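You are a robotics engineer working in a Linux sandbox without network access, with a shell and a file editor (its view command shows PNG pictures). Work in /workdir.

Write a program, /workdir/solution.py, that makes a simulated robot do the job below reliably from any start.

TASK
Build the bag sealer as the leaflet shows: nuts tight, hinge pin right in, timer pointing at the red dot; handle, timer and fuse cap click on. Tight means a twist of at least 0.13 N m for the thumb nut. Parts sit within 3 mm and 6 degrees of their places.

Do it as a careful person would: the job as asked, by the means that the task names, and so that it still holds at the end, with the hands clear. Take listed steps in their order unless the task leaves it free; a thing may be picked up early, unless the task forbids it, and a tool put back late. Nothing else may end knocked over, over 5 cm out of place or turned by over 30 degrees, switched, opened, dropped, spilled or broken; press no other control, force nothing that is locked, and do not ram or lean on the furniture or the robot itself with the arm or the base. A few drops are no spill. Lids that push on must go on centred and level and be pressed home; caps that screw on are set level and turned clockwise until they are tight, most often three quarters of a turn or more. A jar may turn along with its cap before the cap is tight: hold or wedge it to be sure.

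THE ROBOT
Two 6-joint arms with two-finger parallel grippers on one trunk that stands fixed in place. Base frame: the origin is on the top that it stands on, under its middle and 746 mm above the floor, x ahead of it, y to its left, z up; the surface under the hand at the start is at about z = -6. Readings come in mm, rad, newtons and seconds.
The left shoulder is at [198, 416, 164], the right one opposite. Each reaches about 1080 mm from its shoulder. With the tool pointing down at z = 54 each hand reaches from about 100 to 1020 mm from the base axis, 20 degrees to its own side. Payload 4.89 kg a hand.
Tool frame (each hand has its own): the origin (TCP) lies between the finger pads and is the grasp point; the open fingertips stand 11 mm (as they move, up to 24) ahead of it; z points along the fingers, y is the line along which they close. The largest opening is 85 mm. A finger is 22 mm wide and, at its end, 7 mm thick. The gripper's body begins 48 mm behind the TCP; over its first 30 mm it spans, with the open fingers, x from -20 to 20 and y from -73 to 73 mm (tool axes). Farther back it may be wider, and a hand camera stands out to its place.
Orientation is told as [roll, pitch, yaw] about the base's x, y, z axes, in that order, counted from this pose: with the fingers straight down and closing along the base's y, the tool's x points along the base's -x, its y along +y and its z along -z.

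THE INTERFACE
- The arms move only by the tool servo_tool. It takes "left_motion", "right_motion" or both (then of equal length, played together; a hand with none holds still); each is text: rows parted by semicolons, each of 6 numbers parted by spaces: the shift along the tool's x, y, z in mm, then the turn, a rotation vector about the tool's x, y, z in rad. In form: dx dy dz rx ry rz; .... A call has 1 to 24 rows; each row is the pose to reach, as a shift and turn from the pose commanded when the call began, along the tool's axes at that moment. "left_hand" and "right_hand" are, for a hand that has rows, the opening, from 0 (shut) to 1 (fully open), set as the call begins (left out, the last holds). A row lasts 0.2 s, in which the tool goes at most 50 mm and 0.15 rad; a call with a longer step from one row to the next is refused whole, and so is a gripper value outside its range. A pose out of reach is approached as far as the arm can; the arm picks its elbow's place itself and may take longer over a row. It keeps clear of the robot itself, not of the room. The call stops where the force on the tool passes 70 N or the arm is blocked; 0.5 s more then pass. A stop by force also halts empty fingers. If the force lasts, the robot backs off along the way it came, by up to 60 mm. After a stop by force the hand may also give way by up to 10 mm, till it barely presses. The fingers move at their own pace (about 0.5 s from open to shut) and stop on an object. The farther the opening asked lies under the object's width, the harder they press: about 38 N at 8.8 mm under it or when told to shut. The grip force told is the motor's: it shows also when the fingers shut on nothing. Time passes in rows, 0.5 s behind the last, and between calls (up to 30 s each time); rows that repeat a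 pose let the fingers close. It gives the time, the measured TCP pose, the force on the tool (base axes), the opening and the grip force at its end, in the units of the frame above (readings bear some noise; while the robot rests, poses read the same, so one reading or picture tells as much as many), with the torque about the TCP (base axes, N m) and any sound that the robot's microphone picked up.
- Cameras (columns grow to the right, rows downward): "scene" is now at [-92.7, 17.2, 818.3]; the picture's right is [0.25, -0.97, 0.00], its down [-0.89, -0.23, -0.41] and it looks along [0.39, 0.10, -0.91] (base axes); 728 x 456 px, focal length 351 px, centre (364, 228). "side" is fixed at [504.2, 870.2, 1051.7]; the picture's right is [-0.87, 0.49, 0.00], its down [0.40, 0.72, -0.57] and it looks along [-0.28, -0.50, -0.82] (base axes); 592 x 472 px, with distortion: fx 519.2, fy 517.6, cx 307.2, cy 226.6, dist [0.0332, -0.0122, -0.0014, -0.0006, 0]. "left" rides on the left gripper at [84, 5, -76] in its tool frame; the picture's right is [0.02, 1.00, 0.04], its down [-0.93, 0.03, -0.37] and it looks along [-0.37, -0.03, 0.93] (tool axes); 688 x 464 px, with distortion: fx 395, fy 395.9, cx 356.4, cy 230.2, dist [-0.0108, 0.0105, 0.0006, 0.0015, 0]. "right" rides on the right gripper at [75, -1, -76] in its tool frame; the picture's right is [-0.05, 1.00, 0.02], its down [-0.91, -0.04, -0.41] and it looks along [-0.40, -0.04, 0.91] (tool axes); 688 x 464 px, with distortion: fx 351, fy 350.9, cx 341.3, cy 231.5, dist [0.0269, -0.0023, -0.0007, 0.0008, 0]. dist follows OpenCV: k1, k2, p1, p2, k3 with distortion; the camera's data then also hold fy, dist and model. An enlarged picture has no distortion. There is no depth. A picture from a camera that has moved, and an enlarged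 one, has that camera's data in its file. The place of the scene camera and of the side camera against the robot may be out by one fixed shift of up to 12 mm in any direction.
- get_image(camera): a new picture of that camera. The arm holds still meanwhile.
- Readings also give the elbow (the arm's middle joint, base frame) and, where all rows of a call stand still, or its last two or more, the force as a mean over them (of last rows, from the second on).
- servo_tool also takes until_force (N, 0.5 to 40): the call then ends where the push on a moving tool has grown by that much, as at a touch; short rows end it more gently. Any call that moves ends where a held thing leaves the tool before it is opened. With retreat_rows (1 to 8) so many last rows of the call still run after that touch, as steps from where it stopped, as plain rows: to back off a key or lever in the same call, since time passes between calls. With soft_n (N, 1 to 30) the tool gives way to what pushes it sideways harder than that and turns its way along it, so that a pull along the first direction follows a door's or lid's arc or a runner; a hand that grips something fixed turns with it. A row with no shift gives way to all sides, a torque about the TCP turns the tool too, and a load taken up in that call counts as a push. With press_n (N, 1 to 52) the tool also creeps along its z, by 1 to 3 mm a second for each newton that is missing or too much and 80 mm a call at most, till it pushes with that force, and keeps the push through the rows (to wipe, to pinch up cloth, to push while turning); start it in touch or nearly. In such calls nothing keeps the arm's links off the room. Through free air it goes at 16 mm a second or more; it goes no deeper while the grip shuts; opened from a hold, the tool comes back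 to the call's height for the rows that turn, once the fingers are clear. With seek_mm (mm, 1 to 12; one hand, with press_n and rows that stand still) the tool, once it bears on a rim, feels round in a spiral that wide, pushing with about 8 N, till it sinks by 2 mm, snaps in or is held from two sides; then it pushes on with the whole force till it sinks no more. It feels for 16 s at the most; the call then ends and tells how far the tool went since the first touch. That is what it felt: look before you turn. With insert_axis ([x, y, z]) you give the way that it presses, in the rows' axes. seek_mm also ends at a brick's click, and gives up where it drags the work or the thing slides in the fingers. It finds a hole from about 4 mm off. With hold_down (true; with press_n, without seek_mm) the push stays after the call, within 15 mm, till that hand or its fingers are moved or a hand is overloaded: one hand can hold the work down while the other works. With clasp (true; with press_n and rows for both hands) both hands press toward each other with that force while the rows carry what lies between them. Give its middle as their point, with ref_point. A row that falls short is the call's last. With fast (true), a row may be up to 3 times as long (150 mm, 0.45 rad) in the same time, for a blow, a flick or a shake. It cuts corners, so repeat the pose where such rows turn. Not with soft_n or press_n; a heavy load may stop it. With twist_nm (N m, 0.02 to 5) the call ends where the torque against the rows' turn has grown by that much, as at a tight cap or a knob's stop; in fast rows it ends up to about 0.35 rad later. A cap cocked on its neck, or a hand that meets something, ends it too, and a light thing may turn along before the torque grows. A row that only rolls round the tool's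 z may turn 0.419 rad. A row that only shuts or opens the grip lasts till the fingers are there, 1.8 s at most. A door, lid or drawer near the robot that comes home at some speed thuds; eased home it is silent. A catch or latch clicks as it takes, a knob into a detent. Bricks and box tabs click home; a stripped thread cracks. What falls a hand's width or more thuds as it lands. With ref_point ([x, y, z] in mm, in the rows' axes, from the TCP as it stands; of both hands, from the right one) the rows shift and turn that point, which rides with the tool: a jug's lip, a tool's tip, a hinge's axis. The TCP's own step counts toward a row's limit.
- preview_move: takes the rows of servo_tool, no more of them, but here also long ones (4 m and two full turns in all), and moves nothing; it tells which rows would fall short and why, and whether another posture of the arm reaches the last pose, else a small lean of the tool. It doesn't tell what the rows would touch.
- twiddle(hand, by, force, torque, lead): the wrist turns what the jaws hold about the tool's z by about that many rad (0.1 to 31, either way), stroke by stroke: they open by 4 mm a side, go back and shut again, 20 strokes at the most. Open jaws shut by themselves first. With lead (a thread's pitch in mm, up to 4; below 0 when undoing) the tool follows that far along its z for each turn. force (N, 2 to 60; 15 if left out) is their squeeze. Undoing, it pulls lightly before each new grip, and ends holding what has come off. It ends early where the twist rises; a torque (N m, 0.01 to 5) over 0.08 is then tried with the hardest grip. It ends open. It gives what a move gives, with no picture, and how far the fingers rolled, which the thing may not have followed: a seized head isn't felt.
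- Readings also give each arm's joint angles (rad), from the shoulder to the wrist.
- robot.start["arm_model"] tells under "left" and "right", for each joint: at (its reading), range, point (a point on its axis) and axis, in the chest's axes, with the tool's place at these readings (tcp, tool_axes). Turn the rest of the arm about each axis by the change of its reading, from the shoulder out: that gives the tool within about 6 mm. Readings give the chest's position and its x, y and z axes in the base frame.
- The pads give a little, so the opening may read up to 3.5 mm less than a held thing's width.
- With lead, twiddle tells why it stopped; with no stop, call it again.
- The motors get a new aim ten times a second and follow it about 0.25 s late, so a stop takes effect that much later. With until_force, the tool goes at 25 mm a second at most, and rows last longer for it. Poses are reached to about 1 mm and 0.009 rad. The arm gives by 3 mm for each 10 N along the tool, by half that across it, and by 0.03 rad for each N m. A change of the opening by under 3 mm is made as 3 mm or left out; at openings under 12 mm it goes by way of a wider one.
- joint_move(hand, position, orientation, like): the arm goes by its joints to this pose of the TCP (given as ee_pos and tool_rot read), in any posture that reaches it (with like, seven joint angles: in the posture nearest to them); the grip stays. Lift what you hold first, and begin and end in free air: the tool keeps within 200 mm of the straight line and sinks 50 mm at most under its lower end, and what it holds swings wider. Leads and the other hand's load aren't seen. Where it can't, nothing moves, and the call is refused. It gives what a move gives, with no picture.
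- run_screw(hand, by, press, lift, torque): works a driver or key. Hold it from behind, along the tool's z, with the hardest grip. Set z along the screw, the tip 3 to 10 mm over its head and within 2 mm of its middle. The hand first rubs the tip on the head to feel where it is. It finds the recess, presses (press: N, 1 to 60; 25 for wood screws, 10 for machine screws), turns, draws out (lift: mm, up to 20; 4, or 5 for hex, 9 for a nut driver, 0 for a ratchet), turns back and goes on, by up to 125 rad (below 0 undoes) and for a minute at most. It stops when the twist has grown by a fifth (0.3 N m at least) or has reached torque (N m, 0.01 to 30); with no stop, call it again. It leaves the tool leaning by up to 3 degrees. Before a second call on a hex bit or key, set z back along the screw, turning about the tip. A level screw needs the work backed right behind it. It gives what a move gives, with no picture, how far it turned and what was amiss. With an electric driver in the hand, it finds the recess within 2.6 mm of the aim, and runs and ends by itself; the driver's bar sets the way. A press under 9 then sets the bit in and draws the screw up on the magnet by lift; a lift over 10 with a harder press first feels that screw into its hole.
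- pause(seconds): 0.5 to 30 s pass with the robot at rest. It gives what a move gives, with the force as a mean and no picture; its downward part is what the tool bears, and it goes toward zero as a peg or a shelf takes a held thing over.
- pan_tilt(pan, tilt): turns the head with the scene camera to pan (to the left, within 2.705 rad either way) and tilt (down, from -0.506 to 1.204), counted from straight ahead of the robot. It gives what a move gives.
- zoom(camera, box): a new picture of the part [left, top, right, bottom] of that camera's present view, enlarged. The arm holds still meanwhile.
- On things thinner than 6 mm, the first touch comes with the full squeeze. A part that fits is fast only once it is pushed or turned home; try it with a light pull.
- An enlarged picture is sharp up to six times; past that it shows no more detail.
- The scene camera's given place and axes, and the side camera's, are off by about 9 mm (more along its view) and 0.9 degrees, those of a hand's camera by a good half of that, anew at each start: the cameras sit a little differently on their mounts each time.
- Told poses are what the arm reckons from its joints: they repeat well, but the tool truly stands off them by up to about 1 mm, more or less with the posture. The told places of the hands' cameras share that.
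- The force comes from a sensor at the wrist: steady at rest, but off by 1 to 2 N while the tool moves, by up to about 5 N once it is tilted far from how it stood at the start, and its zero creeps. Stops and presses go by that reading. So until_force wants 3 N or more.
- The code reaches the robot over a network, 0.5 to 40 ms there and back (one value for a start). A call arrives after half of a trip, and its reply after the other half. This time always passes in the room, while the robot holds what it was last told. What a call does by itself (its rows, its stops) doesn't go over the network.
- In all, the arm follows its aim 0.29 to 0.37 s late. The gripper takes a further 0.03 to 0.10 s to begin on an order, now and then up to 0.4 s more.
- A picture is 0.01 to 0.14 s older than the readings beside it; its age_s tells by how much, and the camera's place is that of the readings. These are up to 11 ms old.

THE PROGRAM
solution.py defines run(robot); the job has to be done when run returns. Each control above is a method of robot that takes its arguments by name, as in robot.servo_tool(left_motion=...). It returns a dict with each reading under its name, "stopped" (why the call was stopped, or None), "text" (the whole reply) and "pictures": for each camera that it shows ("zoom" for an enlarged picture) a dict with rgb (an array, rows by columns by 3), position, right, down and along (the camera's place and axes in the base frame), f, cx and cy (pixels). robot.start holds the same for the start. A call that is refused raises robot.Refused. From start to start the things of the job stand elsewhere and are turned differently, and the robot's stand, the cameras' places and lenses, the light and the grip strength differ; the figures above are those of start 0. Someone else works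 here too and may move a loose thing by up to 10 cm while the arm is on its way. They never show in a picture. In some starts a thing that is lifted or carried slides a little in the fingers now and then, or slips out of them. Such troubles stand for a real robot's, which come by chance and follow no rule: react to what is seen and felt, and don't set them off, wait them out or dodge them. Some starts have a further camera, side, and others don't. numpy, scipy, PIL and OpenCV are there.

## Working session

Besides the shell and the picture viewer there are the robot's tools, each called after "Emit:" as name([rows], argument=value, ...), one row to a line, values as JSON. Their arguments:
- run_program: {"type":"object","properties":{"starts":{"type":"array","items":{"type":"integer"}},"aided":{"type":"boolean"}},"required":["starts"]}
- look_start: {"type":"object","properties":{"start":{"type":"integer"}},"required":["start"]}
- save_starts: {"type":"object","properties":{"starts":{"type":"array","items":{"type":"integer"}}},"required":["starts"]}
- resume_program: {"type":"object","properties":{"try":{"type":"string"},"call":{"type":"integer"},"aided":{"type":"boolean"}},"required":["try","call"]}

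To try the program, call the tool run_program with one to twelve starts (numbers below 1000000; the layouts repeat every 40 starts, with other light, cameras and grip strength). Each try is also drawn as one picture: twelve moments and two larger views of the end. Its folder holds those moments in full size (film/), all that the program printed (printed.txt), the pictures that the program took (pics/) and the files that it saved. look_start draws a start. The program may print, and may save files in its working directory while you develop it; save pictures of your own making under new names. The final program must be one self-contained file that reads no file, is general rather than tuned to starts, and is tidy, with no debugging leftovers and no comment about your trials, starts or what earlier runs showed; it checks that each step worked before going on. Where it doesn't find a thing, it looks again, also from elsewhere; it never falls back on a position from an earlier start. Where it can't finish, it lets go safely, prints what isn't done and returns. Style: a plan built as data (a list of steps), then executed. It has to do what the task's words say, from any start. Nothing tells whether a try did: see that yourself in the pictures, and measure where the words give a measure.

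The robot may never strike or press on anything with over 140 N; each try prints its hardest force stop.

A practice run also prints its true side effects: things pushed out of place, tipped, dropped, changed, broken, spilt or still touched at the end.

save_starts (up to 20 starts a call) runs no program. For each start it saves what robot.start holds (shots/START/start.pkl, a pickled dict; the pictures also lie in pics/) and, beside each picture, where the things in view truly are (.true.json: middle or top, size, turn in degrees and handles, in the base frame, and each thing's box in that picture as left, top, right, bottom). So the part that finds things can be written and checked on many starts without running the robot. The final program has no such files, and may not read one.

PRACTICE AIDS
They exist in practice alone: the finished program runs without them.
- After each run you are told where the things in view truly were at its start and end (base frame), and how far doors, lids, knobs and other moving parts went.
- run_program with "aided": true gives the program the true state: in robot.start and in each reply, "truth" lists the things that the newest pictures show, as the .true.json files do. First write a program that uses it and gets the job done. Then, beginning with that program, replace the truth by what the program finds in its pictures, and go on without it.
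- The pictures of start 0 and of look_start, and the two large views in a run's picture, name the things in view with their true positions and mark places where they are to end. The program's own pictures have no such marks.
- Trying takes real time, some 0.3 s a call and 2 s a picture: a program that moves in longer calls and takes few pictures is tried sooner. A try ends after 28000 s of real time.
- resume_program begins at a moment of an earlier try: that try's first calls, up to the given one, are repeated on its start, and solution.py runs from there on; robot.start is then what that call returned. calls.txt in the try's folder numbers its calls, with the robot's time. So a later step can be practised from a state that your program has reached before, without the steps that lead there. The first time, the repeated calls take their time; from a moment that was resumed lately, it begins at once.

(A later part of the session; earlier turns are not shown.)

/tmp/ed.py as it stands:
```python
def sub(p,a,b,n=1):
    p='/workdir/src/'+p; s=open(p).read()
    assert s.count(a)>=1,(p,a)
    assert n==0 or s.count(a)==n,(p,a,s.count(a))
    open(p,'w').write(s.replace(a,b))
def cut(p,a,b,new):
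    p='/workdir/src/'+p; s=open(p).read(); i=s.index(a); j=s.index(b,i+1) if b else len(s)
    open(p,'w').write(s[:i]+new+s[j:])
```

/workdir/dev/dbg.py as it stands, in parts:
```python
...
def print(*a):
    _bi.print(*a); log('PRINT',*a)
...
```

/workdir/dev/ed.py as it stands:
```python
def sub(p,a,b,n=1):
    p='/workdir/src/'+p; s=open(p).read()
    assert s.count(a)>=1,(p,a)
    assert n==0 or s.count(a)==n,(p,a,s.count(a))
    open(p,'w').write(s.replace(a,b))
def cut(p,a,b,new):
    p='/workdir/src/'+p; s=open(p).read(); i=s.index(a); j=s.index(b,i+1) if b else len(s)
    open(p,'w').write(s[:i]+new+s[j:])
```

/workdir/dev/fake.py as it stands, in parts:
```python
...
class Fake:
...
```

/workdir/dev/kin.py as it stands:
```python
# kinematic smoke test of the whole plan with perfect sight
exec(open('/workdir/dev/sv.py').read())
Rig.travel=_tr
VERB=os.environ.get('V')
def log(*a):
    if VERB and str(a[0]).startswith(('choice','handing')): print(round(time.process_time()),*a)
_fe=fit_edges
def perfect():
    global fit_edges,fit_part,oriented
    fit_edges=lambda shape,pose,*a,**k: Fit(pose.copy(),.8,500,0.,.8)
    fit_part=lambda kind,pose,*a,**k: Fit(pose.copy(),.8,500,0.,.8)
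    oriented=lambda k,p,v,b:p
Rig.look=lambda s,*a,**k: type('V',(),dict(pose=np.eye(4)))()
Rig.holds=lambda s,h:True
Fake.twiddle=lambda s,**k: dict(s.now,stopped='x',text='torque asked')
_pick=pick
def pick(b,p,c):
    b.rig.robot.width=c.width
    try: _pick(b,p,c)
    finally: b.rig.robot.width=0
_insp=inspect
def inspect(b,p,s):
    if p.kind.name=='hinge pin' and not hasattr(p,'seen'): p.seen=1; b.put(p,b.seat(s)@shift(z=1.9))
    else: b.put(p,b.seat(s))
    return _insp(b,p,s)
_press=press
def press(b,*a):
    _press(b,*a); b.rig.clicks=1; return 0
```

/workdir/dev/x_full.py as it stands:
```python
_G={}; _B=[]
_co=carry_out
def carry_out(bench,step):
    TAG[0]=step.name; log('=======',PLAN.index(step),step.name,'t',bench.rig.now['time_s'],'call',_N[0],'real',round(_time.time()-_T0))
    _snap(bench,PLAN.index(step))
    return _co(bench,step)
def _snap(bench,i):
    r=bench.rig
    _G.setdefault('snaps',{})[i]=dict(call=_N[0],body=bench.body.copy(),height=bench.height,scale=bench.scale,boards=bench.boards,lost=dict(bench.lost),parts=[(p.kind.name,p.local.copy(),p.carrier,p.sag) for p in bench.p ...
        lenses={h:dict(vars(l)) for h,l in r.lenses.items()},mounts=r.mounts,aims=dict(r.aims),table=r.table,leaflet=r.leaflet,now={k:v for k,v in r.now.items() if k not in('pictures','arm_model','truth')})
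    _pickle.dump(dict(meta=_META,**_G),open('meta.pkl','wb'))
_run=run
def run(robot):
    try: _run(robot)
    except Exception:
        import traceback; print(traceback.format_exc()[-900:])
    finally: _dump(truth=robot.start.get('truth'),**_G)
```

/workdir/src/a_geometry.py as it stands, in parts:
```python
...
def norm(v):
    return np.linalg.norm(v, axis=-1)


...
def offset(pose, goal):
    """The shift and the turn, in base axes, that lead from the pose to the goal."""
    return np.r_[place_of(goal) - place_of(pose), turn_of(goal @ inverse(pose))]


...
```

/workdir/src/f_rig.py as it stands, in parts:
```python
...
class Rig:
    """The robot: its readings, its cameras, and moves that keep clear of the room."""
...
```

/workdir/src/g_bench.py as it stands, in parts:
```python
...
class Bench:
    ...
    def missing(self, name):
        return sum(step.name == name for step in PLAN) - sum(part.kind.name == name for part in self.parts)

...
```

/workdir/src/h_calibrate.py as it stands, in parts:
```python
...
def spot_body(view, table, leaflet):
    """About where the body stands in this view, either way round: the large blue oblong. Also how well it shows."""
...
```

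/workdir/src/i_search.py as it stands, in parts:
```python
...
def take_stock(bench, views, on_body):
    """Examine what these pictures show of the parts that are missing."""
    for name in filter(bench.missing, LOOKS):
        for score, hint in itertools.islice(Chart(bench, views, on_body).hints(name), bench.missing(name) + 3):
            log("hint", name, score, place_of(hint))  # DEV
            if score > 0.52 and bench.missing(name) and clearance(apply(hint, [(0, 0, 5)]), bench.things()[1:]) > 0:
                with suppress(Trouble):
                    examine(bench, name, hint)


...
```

```bash
cd /workdir/dev && cat truth.py | head -12; cat > t50.py <<'E'
exec(open('/workdir/dev/sv.py').read())
ims=[]
for n in range(300,340):
    rig=Rig(Fake(n)); ref=Rig(Fake(n%40)); out=[]
    d=offset(ref.table,rig.table); e=offset(ref.leaflet,rig.leaflet)
    f,g=(spot_body(r.scene,r.table,r.leaflet) for r in (rig,ref))
    if norm(d[:2])>25 or abs(d[5])>.04 or norm(e[:2])>30 or norm(offset(f.pose,g.pose)[:2])>30: print(n,d[[0,1,5]],e[[0,1,5]],offset(f.pose,g.pose)[:2],round(f.score,2),round(g.score,2))
    ims.append(cv2.resize(rig.robot.start['pictures']['right']['rgb'][...,::-1],(172,116),interpolation=cv2.INTER_AREA))
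cv2.imwrite('/tmp/m.png',np.vstack([np.hstack(ims[i:i+8]) for i in range(0,40,8)]))
E
timeout 570 python3 t50.py; sed -n '45,$p' ../src/h_calibrate.py
```

```text
import json,glob,pickle,numpy as np
def truth(s):
    T={}
    for f in glob.glob(f'/workdir/shots/{s}/pics/*.true.json'):
        for t in json.load(open(f))['things']:
            T[(t['name'],tuple(t['centre']) if 'centre' in t else 0)]=t
    return list(T.values())
if __name__=='__main__':
    from collections import defaultdict
    D=defaultdict(list)
    for s in range(40):
        for t in truth(s): D[t['name']].append((s,t))
300 [ -6.49 -99.87  -0.07] [  9.57 -24.34  -0.04] [-6.47 23.47] 0.94 0.89
301 [10.85 60.75 -0.02] [ 9.68 14.91 -0.02] [ -9.13 -12.6 ] 1.05 1.07
302 [-13.71  30.96   0.02] [-3.6  -4.44  0.04] [7.59 6.4 ] 1.08 1.02
303 [ 6.42 63.67  0.02] [24.9   4.89  0.04] [-20.58  -2.76] 1.06 1.0
304 [-10.91  33.94  -0.02] [0.29 4.   0.01] [  6.46 -16.12] 0.65 0.88
307 [17.96 36.67  0.02] [ 11.68 -18.05  -0.01] [-5.   10.49] 1.06 1.05
311 [ 2.9  32.05  0.02] [-7.13 34.28  0.04] [ -4.93 -23.89] 0.95 1.03
312 [32.42 -9.65 -0.02] [29.02  9.45  0.01] [-27.41 -16.7 ] 1.12 1.13
313 [24.28 23.92  0.03] [11.36  0.63  0.01] [-17.83  -4.02] 1.05 1.03
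314 [14.29 25.06  0.  ] [15.4   9.1   0.03] [ -9.14 -12.67] 1.12 1.06
315 [ 13.51 -24.45   0.03] [-4.2   8.1   0.03] [ 0.23 -0.45] 0.99 1.07
316 [-5.81 -5.23 -0.05] [-24.55  -0.69   0.03] [26.59 -4.74] 0.97 0.96
317 [-35.94  -6.77   0.03] [-16.29 -16.85   0.03] [17.55 12.22] 1.13 1.02
319 [ 23.89 -78.66   0.03] [-26.39 -39.26  -0.02] [24.37 35.05] 1.1 1.12
321 [13.15 22.59 -0.02] [11.22 10.05 -0.02] [-11.31 -11.15] 1.03 1.11
322 [-24.61   5.88   0.  ] [-3.98 -0.35 -0.03] [12.13 -0.95] 1.12 1.12
324 [ -7.34 -38.91  -0.02] [ -8.85 -11.8    0.01] [14.12 19.44] 0.97 0.95
325 [15.71 -8.55  0.  ] [31.82 22.9  -0.03] [-22.75 -21.22] 1.09 1.01
327 [ 15.49 -37.74   0.  ] [ -8.73 -18.     0.05] [ 6.76 17.61] 0.91 1.02
328 [56.33  9.45 -0.02] [-1.4  19.65  0.01] [ -6.52 -15.3 ] 1.02 1.02
329 [-8.99 33.51 -0.02] [-8.28 20.87 -0.04] [  8.72 -23.38] 1.1 1.1
330 [ 9.74 60.14  0.  ] [ 5.82 -6.79  0.  ] [ 0.48 -1.94] 1.14 1.13
331 [-23.91  34.18   0.03] [ -4.6  -14.64   0.06] [ 5.06 15.43] 1.03 1.08
332 [-17.55  -2.54  -0.03] [-23.02 -12.25  -0.01] [29.34 14.77] 0.94 0.98
333 [-23.8   54.98   0.02] [-18.13  19.74   0.02] [ 17.48 -17.3 ] 1.02 1.05
334 [ 16.84 -47.71   0.  ] [10.72 16.19  0.05] [ -9.68 -18.17] 1.13 1.12
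336 [12.97 36.72  0.03] [ 3.5  22.72  0.01] [-10.07 -11.39] 1.0 0.87
338 [ -5.31 -32.16  -0.02] [ -6.04 -20.75   0.01] [ 0.41 11.93] 1.0 1.03
339 [-48.76  62.41   0.  ] [-44.68  13.55   0.03] [ 36.01 -18.53] 1.01 0.95
        if best_fit(fits).score > 0.55:
            break
    return best_fit(fits)


def find_body(bench, hand):
    """Look for the body with the hand's camera: where it was, else where the head's camera shows it."""
    rig = bench.rig
    for side in (PI / 2, -PI / 2, 0, PI):
        pose = easy_view(rig, hand, bench.on_body((0, 0, DECK)), 330, yaw_of(bench.body) + side, 0.1)
        if pose is None:
            continue
        rig.travel(hand, pose, FULL_GAP)
        view = rig.look(hand)
        guess = spot_body(view, rig.table, rig.leaflet).pose
        fit = fit_body_roughly(bench, view, [guess, guess @ turn(PI * EZ)])
        log("find_body", hand, fit.score, fit.count)  # DEV
        if fit.score > 0.35 and fit.count > 150:
            return level(place_of(fit.pose), yaw_of(fit.pose))
        scene = View(rig.call("get_image", camera="scene")["pictures"]["scene"], rig.lenses["scene"], balls=rig.own_balls())
        bench.body = max((spot_body(v, rig.table, rig.leaflet) for v in (view, scene)), key=lambda spot: spot.score).pose
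        bench.refresh()
    raise Trouble("the sealer's body was not found")


def align_room(bench):
    """Shift the room as the head's camera saw it, so that the body in that picture stands where it truly does."""
    rig = bench.rig
    start = raised(bench.body, rig.table[2, 3] - bench.body[2, 3])
    fit = best_fit([fit_edges(bench.rough_shape, shift(x, y) @ start, [rig.scene], (15, 15, 0, 0, 0, 0.02), (10, 6, 4, 4), 4)
                    for x, y in itertools.product((-16, 0, 16), repeat=2)])
    error = place_of(bench.body) - place_of(fit.pose)
    log("align", fit.score, fit.count, error)  # DEV
    if fit.score > 0.25 and norm(error) < 40:
        rig.scene.pose, rig.table, rig.leaflet = (shift(*error) @ pose for pose in (rig.scene.pose, rig.table, rig.leaflet))
        rig.berths = rig.find_berths()


STATIONS = [(0, 330, -PI / 2, 0.35), (40, 230, -PI / 2, -0.5), (40, 220, 0, -0.35), (40, 230, PI / 2, 0), (-40, 200, PI, 0)]
SPARE_STATIONS = [(0, 250, PI / 2, -0.45), (0, 320, PI / 2, 0.3), (0, 230, -PI / 2, 0), (0, 240, PI, -0.4), (0, 300, 0, 0.2)]
LANDMARKS = np.array([(-94, 20, 65), (46, -5, 65), (125, 20, 90), (-24, -39, 60), (86, 20, 65), (-127, -44, 70)], float)


def sight_body(bench, hand):
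    """The camera's told pose and the body's landmarks as it sees them from here; None if they show badly."""
    view = bench.rig.look(hand)
    pose = fit_body_roughly(bench, view, [bench.body]).pose
    views = [bench.rig.look(hand, apply(pose, bench.scale * np.array(point)), 48) for point in ((-80, 0, 65), (90, 10, 75))]
    fit = fit_edges(bench.shape, pose, views, (9, 9, 9, 0.03, 0.03, 0.03), (3, 2, 1, 0.5, 0.4, 0.4))
    log("station", hand, fit.score, fit.count)  # DEV
    return (view.told, apply(inverse(view.pose) @ fit.pose, bench.scale * LANDMARKS)) if fit.score > 0.4 else None


def solve_camera(bench, sightings):
    """The camera's seat, the body's pose and its scale that make all sightings agree, and how far each is off."""
    def unpack(x):
        return shift(*x[:3]) @ turn(x[3:6]), level(place_of(bench.body) + x[6:9], yaw_of(bench.body) + x[9]), 1 + x[10]

    def misses(x):
        error, body, size = unpack(x)
        return np.ravel([apply(told @ error, size * seen) - apply(body, size * bench.scale * LANDMARKS)
                         for told, seen in sightings])

    result = least_squares(misses, np.zeros(11))
    error, body, size = unpack(result.x)
    return error, body, size * bench.scale, np.sqrt((result.fun.reshape(len(sightings), -1) ** 2).mean(1))


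def calibrate(bench, hand):
    """Find how the hand's camera truly sits by looking at the body from all sides; gives the body's pose and scale."""
    rig = bench.rig
    for _ in range(3):
        bench.body = find_body(bench, hand)
        bench.refresh()
        align_room(bench)
        sightings = []
        for stations in (STATIONS, SPARE_STATIONS):
            poses = [easy_view(rig, hand, bench.on_body((x, 0, 60)), distance, yaw_of(bench.body) + yaw, pitch)
                     for x, distance, yaw, pitch in stations]
            for pose in sorted((pose for pose in poses if pose is not None), key=lambda pose: joints_for(hand, pose)[5],
                               reverse=bool(rig.joints(hand)[5] > 0)):
                rig.travel(hand, pose)
                sightings += filter(None, [sight_body(bench, hand)])
                if len(sightings) >= len(STATIONS):
                    error, body, scale, misses = solve_camera(bench, sightings)
                    log("cal", hand, place_of(error), scale, place_of(body), yaw_of(body), misses)  # DEV
                    if misses.max() < 0.33:
                        rig.lenses[hand].error = error
                        return body, scale
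                    del sightings[misses.argmax()]
    raise Trouble(f"the {hand} camera's views of the body do not agree")


def set_up(rig):
    """Find the body and its size, and bring both hand cameras and both arms into agreement on it."""
    bench = Bench(rig, spot_body(rig.scene, rig.table, rig.leaflet).pose, USUAL_SCALE)
    (body, scale), (left_body, left_scale) = calibrate(bench, "right"), calibrate(bench, "left")
    bench = Bench(rig, raised(body, DECK * (scale - left_scale) / 2), (scale + left_scale) / 2)
    left_body = raised(left_body, DECK * (left_scale - bench.scale))
    if norm(offset(left_body, bench.body) * (1, 1, 1, 150, 150, 150)) < 3:
        rig.lenses["left"].base = bench.body @ inverse(left_body)
        rig.aims["left"] = rig.lenses["left"].base @ rig.aims["left"]
    else:
        bench.body = left_body
    align_room(bench)
    rig.table[2, 3] = bench.height
    bench.refresh()
    return bench
```

```bash
cd /workdir && python3 - <<'E'
import sys; sys.path.insert(0,'/workdir/dev')
from ed import *
sub('i_search.py','bench.missing(name) + 3)','bench.missing(name) + 5)')
E
cd dev; sed -i "s/dict(pose=np.eye(4))/dict(pose=np.eye(4),eye=np.random.rand(3)*900)/" t32.py kin.py; timeout 500 python3 -u t32.py 0 1 012_start132 011_start11 && ./mk.sh x_full.py && echo built
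```

```text
Traceback (most recent call last):
  File "/workdir/dev/t32.py", line 45, in <module>
    t0=time.time(); t1=rig.robot.t; ok=carry_out(bench,st); out.append(f"{'ok' if ok else 'FAIL'}:{time.time()-t0:.0f}/{rig.robot.t-t1:.0f}")
                                       ~~~~~~~~~^^^^^^^^^^
  File "/workdir/src/y_plan.py", line 84, in carry_out
    step.secure(bench, part, step)
    ~~~~~~~~~~~^^^^^^^^^^^^^^^^^^^
  File "/workdir/src/l_secure.py", line 63, in screw
    aside, high, _ = inspect(bench, part, step, step.bears + 2)
                     ~~~~~~~^^^^^^^^^^^^^^^^^^^^^^^^^^^^^^^^^^^
TypeError: inspect() takes 3 positional arguments but 4 were given
```

Emit:
run_program(starts=[240,253,300,301,302,303,306,307,309,310,311,312], aided=true)

```text
start 240: the program ran to its end; ended at 1136 s after 729 calls; force stops 0; side effects: none; picture: runs/019_start240/film.png
truly, at the start (base frame, mm): sealer body middle [275.0, 157.0, 42.0], turned 40.0 degrees; insulating bar middle [192.0, -113.0, 15.0], turned -6.0 degrees; heating strip middle [356.0, 377.0, 12.0], turned -172.0 degrees; non-stick cover middle [201.0, -178.0, 12.0], turned -14.0 degrees; clamp strip middle [364.0, 464.0, 12.0], turned -178.0 degrees; clamp strip middle [355.0, 419.0, 12.0], turned 5.0 degrees; ceramic fuse middle [373.0, 509.0, 17.0], turned -130.0 degrees; pressure arm middle [171.0, -275.0, 25.0], turned -6.0 degrees; hinge pin middle [487.0, 493.0, 9.0], turned -91.0 degrees; thumb nut middle [225.0, 452.0, 8.0], turned 21.0 degrees; thumb nut middle [261.0, 565.0, 8.0], turned -123.0 degrees; thumb nut middle [288.0, 538.0, 8.0], turned -158.0 degrees; thumb nut middle [249.0, 580.0, 8.0], turned 26.0 degrees; fuse cap middle [446.0, 537.0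, 13.0], turned -167.0 degrees; timer knob middle [504.0, 413.0, 11.0], turned -68.0 degrees; arm handle middle [514.0, 555.0, 17.0], turned 16.0 degrees
truly, at the end (base frame, mm): sealer body middle [275.0, 157.0, 42.0], turned 40.0 degrees; insulating bar middle [244.0, 157.0, 47.0], turned -140.0 degrees; heating strip middle [356.0, 377.0, 12.0], turned -172.0 degrees; non-stick cover middle [201.0, -178.0, 12.0], turned -14.0 degrees; clamp strip middle [364.0, 464.0, 12.0], turned -178.0 degrees; clamp strip middle [355.0, 419.0, 12.0], turned 5.0 degrees; ceramic fuse middle [373.0, 509.0, 17.0], turned -130.0 degrees; pressure arm middle [171.0, -275.0, 25.0], turned -6.0 degrees; hinge pin middle [487.0, 493.0, 9.0], turned -91.0 degrees; thumb nut middle [225.0, 452.0, 8.0], turned 21.0 degrees; thumb nut middle [261.0, 565.0, 8.0], turned -123.0 degrees; thumb nut middle [288.0, 538.0, 8.0], turned -158.0 degrees; thumb nut middle [249.0, 580.0, 8.0], turned 26.0 degrees; fuse cap middle [446.0, 537.0, 13.0], turned -167.0 degrees; timer knob middle [504.0, 413.0, 11.0], turned -68.0 degrees; arm handle middle [514.0, 555.0, 17.0], turned 16.0 degrees
insulating bar: it lies 2.6 mm aside and 10.1 mm high
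insulating bar: it lies otherwise than it seemed
insulating bar: it lies 2.7 mm aside and 10.5 mm high
insulating bar: it lies otherwise than it seemed
insulating bar: it lies 2.7 mm aside and 10.3 mm high
insulating bar: it lies otherwise than it seemed
insulating bar: it lies 2.9 mm aside and 10.0 mm high
insulating bar: it lies otherwise than it seemed
insulating bar: it bears 8 mm short of its seat
insulating bar: it lies 3.1 mm aside and 10.8 mm high
insulating bar: it lies otherwise than it seemed
Not done: insulating bar, heating strip, non-stick cover, clamp strip, clamp strip, thumb nut, thumb nut, thumb nut, thumb nut, ceramic fuse, fuse cap, timer knob, pressure arm, hinge pin, arm handle

start 253: the program ran to its end; ended at 2011 s after 993 calls; force stops 0; side effects: none; picture: runs/019_start253/film.png
truly, at the start (base frame, mm): sealer body middle [282.0, -13.0, 44.0], turned 17.0 degrees; insulating bar middle [348.0, -195.0, 16.0], turned -180.0 degrees; heating strip middle [356.0, 224.0, 12.0], turned 178.0 degrees; non-stick cover middle [343.0, -279.0, 12.0], turned 0.0 degrees; clamp strip middle [344.0, 314.0, 13.0], turned 3.0 degrees; clamp strip middle [353.0, 263.0, 13.0], turned -4.0 degrees; ceramic fuse middle [335.0, 338.0, 18.0], turned -144.0 degrees; pressure arm middle [294.0, -446.0, 8.0], turned -159.0 degrees; hinge pin middle [474.0, 361.0, 9.0], turned -83.0 degrees; thumb nut middle [209.0, 256.0, 8.0], turned 68.0 degrees; thumb nut middle [174.0, 425.0, -1.0], turned 152.0 degrees; thumb nut middle [268.0, 352.0, 8.0], turned -154.0 degrees; thumb nut middle [240.0, 421.0, 8.0], turned 106.0 degrees; fuse cap middle [350.0, 396.0, 14.0], turned -136.0 degrees; timer knob middle [227.0, 340.0, 11.0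], turned -51.0 degrees; arm handle middle [487.0, 454.0, 18.0], turned 104.0 degrees
truly, at the end (base frame, mm): sealer body middle [281.0, -11.0, 44.0], turned 16.0 degrees; insulating bar middle [253.0, 1.0, 49.0], turned -164.0 degrees; heating strip middle [253.0, 1.0, 57.0], turned -164.0 degrees; non-stick cover middle [252.0, 1.0, 54.0], turned 16.0 degrees; clamp strip middle [245.0, 25.0, 54.0], turned 16.0 degrees; clamp strip middle [259.0, -22.0, 54.0], turned 16.0 degrees; ceramic fuse middle [173.0, -87.0, 66.0], turned -144.0 degrees; pressure arm middle [272.0, 6.0, 80.0], turned 17.0 degrees; hinge pin middle [394.0, 38.0, 78.0], turned 16.0 degrees; thumb nut middle [193.0, -42.0, 63.0], turned 57.0 degrees; thumb nut middle [179.0, 5.0, 63.0], turned -176.0 degrees; thumb nut middle [311.0, 44.0, 63.0], turned 147.0 degrees; thumb nut middle [325.0, -3.0, 63.0], turned 38.0 degrees; fuse cap middle [173.0, -88.0, 74.0], turned -150.0 degrees; timer knob middle [269.0, -54.0, 60.0], turned 16.0 degrees; arm handle middle [168.0, -25.0, 105.0], turned 135.0 degrees
The bag sealer is built.

start 300: the program ran to its end; ended at 1672 s after 876 calls; force stops 0; side effects: none; picture: runs/019_start300/film.png
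truly, at the start (base frame, mm): sealer body middle [309.0, 47.0, 45.0], turned 175.0 degrees; insulating bar middle [311.0, -198.0, 18.0], turned 169.0 degrees; heating strip middle [412.0, 287.0, 15.0], turned 5.0 degrees; non-stick cover middle [316.0, -260.0, 15.0], turned -9.0 degrees; clamp strip middle [424.0, 370.0, 15.0], turned 3.0 degrees; clamp strip middle [416.0, 329.0, 15.0], turned -178.0 degrees; ceramic fuse middle [418.0, 419.0, 20.0], turned 110.0 degrees; pressure arm middle [299.0, -342.0, 29.0], turned -9.0 degrees; hinge pin middle [549.0, 381.0, 12.0], turned -99.0 degrees; thumb nut middle [258.0, 452.0, 2.0], turned 81.0 degrees; thumb nut middle [270.0, 486.0, 2.0], turned -42.0 degrees; thumb nut middle [390.0, 438.0, 11.0], turned 59.0 degrees; thumb nut middle [373.0, 522.0, 2.0], turned 68.0 degrees; fuse cap middle [287.0, 409.0, 16.0], turned 137.0 degrees; timer knob middle [244.0, 366.0, 5.0], turned -169.0 degrees; arm handle middle [556.0, 302.0, 20.0], turned 133.0 degrees
truly, at the end (base frame, mm): sealer body middle [309.0, 47.0, 45.0], turned 175.0 degrees; insulating bar middle [331.0, 27.0, 50.0], turned 175.0 degrees; heating strip middle [330.0, 27.0, 58.0], turned -5.0 degrees; non-stick cover middle [330.0, 27.0, 54.0], turned -5.0 degrees; clamp strip middle [328.0, 3.0, 55.0], turned -5.0 degrees; clamp strip middle [332.0, 50.0, 55.0], turned 175.0 degrees; ceramic fuse middle [432.0, 77.0, 67.0], turned 58.0 degrees; pressure arm middle [312.0, 28.0, 79.0], turned 175.0 degrees; hinge pin middle [193.0, 44.0, 77.0], turned 175.0 degrees; thumb nut middle [263.0, 9.0, 63.0], turned -19.0 degrees; thumb nut middle [267.0, 56.0, 63.0], turned -120.0 degrees; thumb nut middle [397.0, 44.0, 63.0], turned 48.0 degrees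; thumb nut middle [393.0, -2.0, 63.0], turned -109.0 degrees; fuse cap middle [431.0, 77.0, 74.0], turned 115.0 degrees; timer knob middle [335.0, 82.0, 60.0], turned 175.0 degrees; arm handle middle [414.0, 19.0, 103.0], turned 112.0 degrees
The bag sealer is built.

start 301: the program ran to its end; ended at 1659 s after 933 calls; force stops 0; side effects: none; picture: runs/019_start301/film.png
truly, at the start (base frame, mm): sealer body middle [302.0, -22.0, 43.0], turned -169.0 degrees; insulating bar middle [374.0, -265.0, 15.0], turned -169.0 degrees; heating strip middle [270.0, 141.0, 12.0], turned -156.0 degrees; non-stick cover middle [367.0, -350.0, 12.0], turned 4.0 degrees; clamp strip middle [229.0, 221.0, 12.0], turned 23.0 degrees; clamp strip middle [251.0, 175.0, 12.0], turned 18.0 degrees; ceramic fuse middle [182.0, 270.0, 17.0], turned -122.0 degrees; pressure arm middle [369.0, -422.0, 25.0], turned 11.0 degrees; hinge pin middle [332.0, 306.0, 9.0], turned -63.0 degrees; thumb nut middle [144.0, 130.0, 8.0], turned -98.0 degrees; thumb nut middle [83.0, 239.0, 8.0], turned -121.0 degrees; thumb nut middle [140.0, 252.0, 8.0], turned -159.0 degrees; fuse cap middle [300.0, 346.0, 13.0], turned 178.0 degrees; timer knob middle [257.0, 332.0, 11.0], turned -105.0 degrees; arm handle middle [109.0, 167.0, 17.0], turned 125.0 degrees; leaflet middle [622.0, -18.0, 126.0], turned -80.0 degrees
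truly, at the end (base frame, mm): sealer body middle [301.0, -21.0, 43.0], turned -169.0 degrees; insulating bar middle [329.0, -36.0, 49.0], turned -168.0 degrees; heating strip middle [329.0, -36.0, 57.0], turned -169.0 degrees; non-stick cover middle [329.0, -36.0, 54.0], turned 11.0 degrees; clamp strip middle [334.0, -59.0, 54.0], turned 11.0 degrees; clamp strip middle [325.0, -12.0, 54.0], turned 11.0 degrees; ceramic fuse middle [416.0, 45.0, 66.0], turned 73.0 degrees; pressure arm middle [311.0, -40.0, 79.0], turned -169.0 degrees; hinge pin middle [186.0, -59.0, 78.0], turned -169.0 degrees; thumb nut middle [392.0, 2.0, 63.0], turned 113.0 degrees; thumb nut middle [257.0, -25.0, 63.0], turned 93.0 degrees; thumb nut middle [267.0, -73.0, 63.0], turned 80.0 degrees; thumb nut middle [401.0, -46.0, 63.0], turned 123.0 degrees; fuse cap middle [416.0, 46.0, 73.0], turned 120.0 degrees; timer knob middle [318.0, 21.0, 59.0], turned -169.0 degrees; arm handle middle [417.0, -19.0, 104.0], turned 141.0 degrees
The bag sealer is built.

start 302: the program ran to its end; ended at 1878 s after 1063 calls; force stops 0; side effects: none; picture: runs/019_start302/film.png
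truly, at the start (base frame, mm): sealer body middle [283.0, -144.0, 41.0], turned -6.0 degrees; insulating bar middle [302.0, -342.0, 13.0], turned -169.0 degrees; heating strip middle [337.0, 68.0, 10.0], turned 17.0 degrees; non-stick cover middle [306.0, -428.0, 9.0], turned 14.0 degrees; clamp strip middle [321.0, 151.0, 10.0], turned 10.0 degrees; clamp strip middle [330.0, 112.0, 10.0], turned 12.0 degrees; ceramic fuse middle [336.0, 192.0, 15.0], turned -94.0 degrees; pressure arm middle [323.0, -514.0, 25.0], turned 14.0 degrees; hinge pin middle [445.0, 210.0, 6.0], turned -80.0 degrees; thumb nut middle [214.0, 194.0, 5.0], turned -46.0 degrees; thumb nut middle [186.0, 232.0, 5.0], turned 48.0 degrees; thumb nut middle [254.0, 176.0, 5.0], turned -40.0 degrees; thumb nut middle [362.0, 242.0, 5.0], turned -35.0 degrees; fuse cap middle [193.0, 311.0, 2.0], turned 14.0 degrees; timer knob middle [439.0, 246.0, 8.0], turned 151.0 degrees; arm handle middle [211.0, 77.0, 15.0], turned 54.0 degrees
truly, at the end (base frame, mm): sealer body middle [282.0, -144.0, 41.0], turned -6.0 degrees; insulating bar middle [260.0, -122.0, 46.0], turned 174.0 degrees; heating strip middle [260.0, -122.0, 54.0], turned -6.0 degrees; non-stick cover middle [260.0, -123.0, 51.0], turned -6.0 degrees; clamp strip middle [262.0, -98.0, 51.0], turned -6.0 degrees; clamp strip middle [257.0, -146.0, 51.0], turned -6.0 degrees; ceramic fuse middle [155.0, -173.0, 63.0], turned -35.0 degrees; pressure arm middle [280.0, -124.0, 76.0], turned -6.0 degrees; hinge pin middle [403.0, -142.0, 74.0], turned -6.0 degrees; thumb nut middle [330.0, -105.0, 60.0], turned -165.0 degrees; thumb nut middle [195.0, -91.0, 60.0], turned 6.0 degrees; thumb nut middle [190.0, -139.0, 60.0],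 turned 148.0 degrees; thumb nut middle [325.0, -153.0, 60.0], turned 168.0 degrees; fuse cap middle [155.0, -173.0, 70.0], turned 112.0 degrees; timer knob middle [254.0, -179.0, 56.0], turned -5.0 degrees; arm handle middle [174.0, -113.0, 101.0], turned 48.0 degrees
thumb nut: the fingers met something beside it
The bag sealer is built.

start 303: the program ran to its end; ended at 1594 s after 908 calls; force stops 0; side effects: none; picture: runs/019_start303/film.png
truly, at the start (base frame, mm): sealer body middle [315.0, -44.0, 44.0], turned -27.0 degrees; insulating bar middle [323.0, -307.0, 17.0], turned -173.0 degrees; heating strip middle [366.0, 151.0, 14.0], turned -174.0 degrees; non-stick cover middle [332.0, -388.0, 13.0], turned 16.0 degrees; clamp strip middle [356.0, 242.0, 14.0], turned -176.0 degrees; clamp strip middle [365.0, 193.0, 14.0], turned 179.0 degrees; ceramic fuse middle [354.0, 276.0, 19.0], turned 173.0 degrees; pressure arm middle [353.0, -483.0, 24.0], turned -2.0 degrees; hinge pin middle [480.0, 284.0, 10.0], turned -84.0 degrees; thumb nut middle [233.0, 243.0, 9.0], turned 66.0 degrees; thumb nut middle [232.0, 363.0, 1.0], turned 93.0 degrees; thumb nut middle [316.0, 296.0, 9.0], turned 73.0 degrees; thumb nut middle [285.0, 322.0, 9.0], turned -32.0 degrees; fuse cap middle [256.0, 284.0, 15.0], turned -111.0 degrees; timer knob middle [460.0, 350.0, 12.0], turned 75.0 degrees; arm handle middle [487.0, 197.0, 19.0], turned 9.0 degrees
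truly, at the end (base frame, mm): sealer body middle [314.0, -43.0, 44.0], turned -27.0 degrees; heating strip middle [301.0, -15.0, 58.0], turned 153.0 degrees; non-stick cover middle [301.0, -15.0, 54.0], turned -27.0 degrees; clamp strip middle [312.0, 7.0, 55.0], turned 153.0 degrees; clamp strip middle [291.0, -36.0, 55.0], turned 153.0 degrees; ceramic fuse middle [186.0, -26.0, 66.0], turned -172.0 degrees; pressure arm middle [319.0, -25.0, 79.0], turned -27.0 degrees; hinge pin middle [427.0, -84.0, 78.0], turned -27.0 degrees; thumb nut middle [231.0, -7.0, 63.0], turned -1.0 degrees; thumb nut middle [252.0, 36.0, 63.0], turned 2.0 degrees; thumb nut middle [372.0, -24.0, 63.0], turned 27.0 degrees; thumb nut middle [350.0, -67.0, 63.0], turned -129.0 degrees; fuse cap middle [186.0, -26.0, 73.0], turned -126.0 degrees; timer knob middle [276.0, -66.0, 60.0], turned -26.0 degrees; arm handle middle [224.0, 22.0, 104.0], turned -6.0 degrees; leaflet middle [639.0, -105.0, 127.0], turned -87.0 degrees
The bag sealer is built.

start 306: the program ran to its end; ended at 1762 s after 949 calls; force stops 0; side effects: none; picture: runs/019_start306/film.png
truly, at the start (base frame, mm): sealer body middle [279.0, 109.0, 40.0], turned -98.0 degrees; insulating bar middle [219.0, -102.0, 13.0], turned 164.0 degrees; heating strip middle [399.0, 306.0, 9.0], turned 164.0 degrees; non-stick cover middle [220.0, -185.0, 9.0], turned -17.0 degrees; clamp strip middle [419.0, 387.0, 10.0], turned 165.0 degrees; clamp strip middle [410.0, 346.0, 10.0], turned 164.0 degrees; ceramic fuse middle [430.0, 451.0, 15.0], turned 4.0 degrees; pressure arm middle [145.0, -277.0, 20.0], turned 5.0 degrees; hinge pin middle [553.0, 390.0, 6.0], turned -103.0 degrees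; thumb nut middle [285.0, 511.0, -4.0], turned 163.0 degrees; thumb nut middle [360.0, 514.0, 5.0], turned 167.0 degrees; thumb nut middle [387.0, 453.0, 5.0], turned 65.0 degrees; thumb nut middle [404.0, 538.0, -4.0], turned -83.0 degrees; fuse cap middle [312.0, 535.0, 11.0], turned -13.0 degrees; timer knob middle [525.0, 459.0, 8.0], turned -39.0 degrees; arm handle middle [559.0, 289.0, 15.0], turned 157.0 degrees
truly, at the end (base frame, mm): sealer body middle [278.0, 109.0, 40.0], turned -98.0 degrees; insulating bar middle [300.0, 131.0, 45.0], turned 82.0 degrees; heating strip middle [300.0, 130.0, 54.0], turned 82.0 degrees; non-stick cover middle [301.0, 131.0, 50.0], turned -98.0 degrees; clamp strip middle [324.0, 127.0, 51.0], turned 82.0 degrees; clamp strip middle [277.0, 134.0, 51.0], turned 82.0 degrees; ceramic fuse middle [254.0, 238.0, 62.0], turned -35.0 degrees; pressure arm middle [298.0, 111.0, 75.0], turned -98.0 degrees; hinge pin middle [275.0, -11.0, 74.0], turned -98.0 degrees; thumb nut middle [315.0, 60.0, 59.0], turned -6.0 degrees; thumb nut middle [267.0, 67.0, 59.0], turned 37.0 degrees; thumb nut middle [286.0, 201.0, 59.0], turned -168.0 degrees; thumb nut middle [334.0, 194.0, 59.0], turned 65.0 degrees; fuse cap middle [253.0, 238.0, 70.0], turned -67.0 degrees; timer knob middle [244.0, 139.0, 56.0], turned -98.0 degrees; arm handle middle [314.0, 216.0, 101.0], turned -167.0 degrees
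pressure arm: the arms are in each other's way
pressure arm: the arms are in each other's way
pressure arm: the arms are in each other's way
The bag sealer is built.

start 307: the program ran to its end; ended at 1702 s after 959 calls; force stops 0; side effects: none; picture: runs/019_start307/film.png
truly, at the start (base frame, mm): sealer body middle [377.0, -119.0, 44.0], turned 85.0 degrees; insulating bar middle [339.0, -367.0, 18.0], turned -165.0 degrees; heating strip middle [263.0, 117.0, 15.0], turned 17.0 degrees; non-stick cover middle [363.0, -433.0, 14.0], turned 15.0 degrees; clamp strip middle [241.0, 195.0, 15.0], turned 15.0 degrees; clamp strip middle [250.0, 153.0, 15.0], turned 17.0 degrees; ceramic fuse middle [224.0, 223.0, 20.0], turned -101.0 degrees; pressure arm middle [380.0, -515.0, 29.0], turned 15.0 degrees; hinge pin middle [356.0, 257.0, 11.0], turned -77.0 degrees; thumb nut middle [124.0, 223.0, 10.0], turned -16.0 degrees; thumb nut middle [92.0, 257.0, 10.0], turned -36.0 degrees; thumb nut middle [161.0, 217.0, 10.0], turned -53.0 degrees; thumb nut middle [178.0, 297.0, 10.0], turned 17.0 degrees; fuse cap middle [451.0, 124.0, 8.0], turned -167.0 degrees; timer knob middle [232.0, 295.0, 13.0], turned 162.0 degrees; arm handle middle [378.0, 303.0, 20.0], turned 173.0 degrees
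truly, at the end (base frame, mm): sealer body middle [375.0, -118.0, 44.0], turned 85.0 degrees; insulating bar middle [355.0, -140.0, 49.0], turned -95.0 degrees; heating strip middle [355.0, -139.0, 57.0], turned -95.0 degrees; non-stick cover middle [355.0, -140.0, 54.0], turned 85.0 degrees; clamp strip middle [332.0, -138.0, 55.0], turned -95.0 degrees; clamp strip middle [378.0, -142.0, 55.0], turned -95.0 degrees; ceramic fuse middle [406.0, -240.0, 65.0], turned -90.0 degrees; pressure arm middle [357.0, -122.0, 78.0], turned 85.0 degrees; hinge pin middle [371.0, -2.0, 77.0], turned 85.0 degrees; thumb nut middle [337.0, -73.0, 63.0], turned -121.0 degrees; thumb nut middle [326.0, -202.0, 63.0], turned -44.0 degrees; thumb nut middle [372.0, -206.0, 63.0], turned -172.0 degrees; thumb nut middle [384.0, -77.0, 63.0], turned -138.0 degrees; fuse cap middle [406.0, -240.0, 73.0], turned -171.0 degrees; timer knob middle [410.0, -144.0, 60.0], turned 85.0 degrees; arm handle middle [349.0, -224.0, 103.0], turned 155.0 degrees
heating strip: the fingers closed to 0.0 mm, not to 5.2
The bag sealer is built.

start 309: the program ran to its end; ended at 2030 s after 1035 calls; force stops 0; side effects: none; picture: runs/019_start309/film.png
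truly, at the start (base frame, mm): sealer body middle [246.0, -71.0, 49.0], turned -140.0 degrees; insulating bar middle [346.0, -309.0, 22.0], turned -163.0 degrees; heating strip middle [290.0, 132.0, 19.0], turned 18.0 degrees; non-stick cover middle [360.0, -383.0, 18.0], turned 25.0 degrees; clamp strip middle [275.0, 217.0, 19.0], turned 10.0 degrees; clamp strip middle [280.0, 173.0, 19.0], turned -163.0 degrees; ceramic fuse middle [273.0, 254.0, 24.0], turned -159.0 degrees; pressure arm middle [444.0, -473.0, 29.0], turned -3.0 degrees; hinge pin middle [394.0, 274.0, 15.0], turned -79.0 degrees; thumb nut middle [161.0, 192.0, 14.0], turned 5.0 degrees; thumb nut middle [90.0, 288.0, 6.0], turned -36.0 degrees; thumb nut middle [189.0, 257.0, 14.0], turned 75.0 degrees; thumb nut middle [199.0, 304.0, 14.0], turned -82.0 degrees; fuse cap middle [409.0, 198.0, 20.0], turned -15.0 degrees; timer knob middle [279.0, 384.0, 9.0], turned 90.0 degrees; arm handle middle [406.0, 317.0, 24.0], turned -123.0 degrees
truly, at the end (base frame, mm): sealer body middle [245.0, -70.0, 49.0], turned -139.0 degrees; insulating bar middle [275.0, -69.0, 54.0], turned -139.0 degrees; heating strip middle [275.0, -69.0, 62.0], turned 41.0 degrees; non-stick cover middle [276.0, -69.0, 59.0], turned 41.0 degrees; clamp strip middle [291.0, -87.0, 60.0], turned -139.0 degrees; clamp strip middle [260.0, -51.0, 60.0], turned 41.0 degrees; ceramic fuse middle [310.0, 41.0, 71.0], turned -176.0 degrees; pressure arm middle [261.0, -82.0, 84.0], turned -139.0 degrees; hinge pin middle [165.0, -158.0, 83.0], turned -139.0 degrees; thumb nut middle [241.0, -131.0, 68.0], turned 51.0 degrees; thumb nut middle [341.0, -43.0, 68.0], turned -30.0 degrees; thumb nut middle [310.0, -7.0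, 68.0], turned 64.0 degrees; thumb nut middle [209.0, -95.0, 68.0], turned 119.0 degrees; fuse cap middle [309.0, 42.0, 78.0], turned -45.0 degrees; timer knob middle [238.0, -27.0, 65.0], turned -139.0 degrees; arm handle middle [341.0, -13.0, 109.0], turned 177.0 degrees
thumb nut: it has slipped out of the fingers
The bag sealer is built.

start 310: the program ran to its end; ended at 1116 s after 748 calls; force stops 0; side effects: none; picture: runs/019_start310/film.png
truly, at the start (base frame, mm): sealer body middle [310.0, 104.0, 48.0], turned 156.0 degrees; insulating bar middle [248.0, -84.0, 21.0], turned 168.0 degrees; heating strip middle [353.0, 296.0, 18.0], turned -3.0 degrees; non-stick cover middle [232.0, -158.0, 18.0], turned -12.0 degrees; clamp strip middle [377.0, 378.0, 19.0], turned -13.0 degrees; clamp strip middle [363.0, 336.0, 19.0], turned -9.0 degrees; ceramic fuse middle [387.0, 414.0, 23.0], turned 66.0 degrees; pressure arm middle [148.0, -239.0, 29.0], turned 1.0 degrees; hinge pin middle [504.0, 374.0, 15.0], turned -107.0 degrees; thumb nut middle [196.0, 408.0, 5.0], turned -146.0 degrees; thumb nut middle [299.0, 520.0, 14.0], turned 159.0 degrees; thumb nut middle [318.0, 445.0, 14.0], turned -66.0 degrees; thumb nut middle [362.0, 494.0, 14.0], turned -158.0 degrees; fuse cap middle [296.0, 466.0, 20.0], turned 127.0 degrees; timer knob middle [443.0, 415.0, 17.0], turned 23.0 degrees; arm handle middle [428.0, 548.0, 15.0], turned 41.0 degrees
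truly, at the end (base frame, mm): sealer body middle [294.0, 87.0, 48.0], turned 164.0 degrees; insulating bar middle [311.0, 62.0, 54.0], turned 164.0 degrees; heating strip middle [311.0, 62.0, 62.0], turned -16.0 degrees; non-stick cover middle [311.0, 61.0, 59.0], turned -16.0 degrees; clamp strip middle [305.0, 39.0, 59.0], turned -16.0 degrees; clamp strip middle [319.0, 85.0, 59.0], turned -16.0 degrees; ceramic fuse middle [387.0, 414.0, 23.0], turned 66.0 degrees; pressure arm middle [148.0, -239.0, 29.0], turned 1.0 degrees; hinge pin middle [504.0, 374.0, 15.0], turned -107.0 degrees; thumb nut middle [241.0, 58.0, 73.0], turned 153.0 degrees; thumb nut middle [299.0, 520.0, 14.0], turned 159.0 degrees; thumb nut middle [382.0, 66.0, 67.0], turned 164.0 degrees; thumb nut middle [362.0, 494.0, 14.0], turned -158.0 degrees; fuse cap middle [296.0, 466.0, 20.0], turned 127.0 degrees; timer knob middle [443.0, 415.0, 17.0], turned 23.0 degrees; arm handle middle [428.0, 548.0, 15.0], turned 41.0 degrees
thumb nut: it bears 8 mm short of its seat
thumb nut: it bears 8 mm short of its seat
thumb nut: it does not come up
thumb nut: it does not come up
thumb nut: it does not come up
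thumb nut: it does not come up
thumb nut: it does not come up
thumb nut: it does not come up
thumb nut: it does not come up
Not done: thumb nut, thumb nut, thumb nut, ceramic fuse, fuse cap, timer knob, pressure arm, hinge pin, arm handle

start 311: the program ran to its end; ended at 1757 s after 957 calls; force stops 0; side effects: none; picture: runs/019_start311/film.png
truly, at the start (base frame, mm): sealer body middle [264.0, -165.0, 44.0], turned 108.0 degrees; insulating bar middle [310.0, -400.0, 17.0], turned 28.0 degrees; heating strip middle [304.0, 54.0, 14.0], turned -163.0 degrees; non-stick cover middle [347.0, -481.0, 14.0], turned 29.0 degrees; clamp strip middle [288.0, 140.0, 14.0], turned -150.0 degrees; clamp strip middle [299.0, 101.0, 14.0], turned 24.0 degrees; ceramic fuse middle [259.0, 169.0, 19.0], turned 37.0 degrees; pressure arm middle [385.0, -557.0, 28.0], turned 29.0 degrees; hinge pin middle [400.0, 202.0, 10.0], turned -75.0 degrees; thumb nut middle [181.0, 157.0, 9.0], turned -171.0 degrees; thumb nut middle [173.0, 201.0, 9.0], turned 87.0 degrees; thumb nut middle [216.0, 188.0, 9.0], turned -82.0 degrees; thumb nut middle [226.0, 267.0, 1.0], turned 121.0 degrees; fuse cap middle [315.0, 210.0, 15.0], turned -168.0 degrees; timer knob middle [110.0, 244.0, 4.0], turned 119.0 degrees; arm handle middle [428.0, 277.0, 10.0], turned -169.0 degrees
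truly, at the end (base frame, mm): sealer body middle [263.0, -164.0, 44.0], turned 107.0 degrees; insulating bar middle [252.0, -192.0, 49.0], turned 107.0 degrees; heating strip middle [252.0, -192.0, 57.0], turned -73.0 degrees; non-stick cover middle [251.0, -192.0, 54.0], turned 108.0 degrees; clamp strip middle [229.0, -200.0, 54.0], turned -73.0 degrees; clamp strip middle [274.0, -185.0, 54.0], turned 107.0 degrees; ceramic fuse middle [338.0, -267.0, 65.0], turned 42.0 degrees; pressure arm middle [247.0, -175.0, 78.0], turned 108.0 degrees; hinge pin middle [215.0, -58.0, 77.0], turned 107.0 degrees; thumb nut middle [294.0, -248.0, 63.0], turned 81.0 degrees; thumb nut middle [255.0, -123.0, 63.0], turned -44.0 degrees; thumb nut middle [210.0, -137.0, 63.0], turned 114.0 degrees; thumb nut middle [249.0, -263.0, 63.0], turned 133.0 degrees; fuse cap middle [338.0, -267.0, 73.0], turned 90.0 degrees; timer knob middle [305.0, -176.0, 59.0], turned 108.0 degrees; arm handle middle [278.0, -274.0, 103.0], turned 150.0 degrees
The bag sealer is built.

start 312: the program ran to its end; ended at 1931 s after 993 calls; force stops 0; side effects: none; picture: runs/019_start312/film.png
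truly, at the start (base frame, mm): sealer body middle [266.0, -126.0, 49.0], turned 71.0 degrees; insulating bar middle [376.0, -342.0, 22.0], turned -175.0 degrees; heating strip middle [344.0, 78.0, 18.0], turned -176.0 degrees; non-stick cover middle [413.0, -417.0, 18.0], turned 15.0 degrees; clamp strip middle [340.0, 163.0, 19.0], turned 3.0 degrees; clamp strip middle [340.0, 120.0, 19.0], turned -170.0 degrees; ceramic fuse middle [339.0, 224.0, 24.0], turned -158.0 degrees; pressure arm middle [459.0, -520.0, 29.0], turned 179.0 degrees; hinge pin middle [464.0, 207.0, 15.0], turned -85.0 degrees; thumb nut middle [158.0, 195.0, 5.0], turned 166.0 degrees; thumb nut middle [161.0, 271.0, 5.0], turned 57.0 degrees; thumb nut middle [225.0, 175.0, 14.0], turned 112.0 degrees; thumb nut middle [239.0, 321.0, 5.0], turned 85.0 degrees; fuse cap middle [494.0, 97.0, 20.0], turned 41.0 degrees; timer knob middle [225.0, 254.0, 17.0], turned -174.0 degrees; arm handle middle [455.0, 279.0, 24.0], turned -88.0 degrees
truly, at the end (base frame, mm): sealer body middle [264.0, -125.0, 49.0], turned 71.0 degrees; insulating bar middle [238.0, -141.0, 55.0], turned -109.0 degrees; heating strip middle [238.0, -142.0, 63.0], turned -109.0 degrees; non-stick cover middle [238.0, -142.0, 59.0], turned 71.0 degrees; clamp strip middle [215.0, -134.0, 60.0], turned 71.0 degrees; clamp strip middle [260.0, -149.0, 60.0], turned -109.0 degrees; ceramic fuse middle [264.0, -256.0, 71.0], turned -113.0 degrees; pressure arm middle [245.0, -123.0, 85.0], turned 71.0 degrees; hinge pin middle [289.0, -7.0, 83.0], turned 71.0 degrees; thumb nut middle [237.0, -70.0, 68.0], turned 128.0 degrees; thumb nut middle [283.0, -86.0, 68.0], turned -23.0 degrees; thumb nut middle [239.0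, -214.0, 68.0], turned -45.0 degrees; thumb nut middle [193.0, -198.0, 68.0], turned -107.0 degrees; fuse cap middle [264.0, -256.0, 79.0], turned 72.0 degrees; timer knob middle [292.0, -160.0, 65.0], turned 73.0 degrees; arm handle middle [210.0, -225.0, 110.0], turned -131.0 degrees
thumb nut: it is not tight, and stands 2.0 mm high
thumb nut: it is not tight, and stands 2.2 mm high
The bag sealer is built.
```

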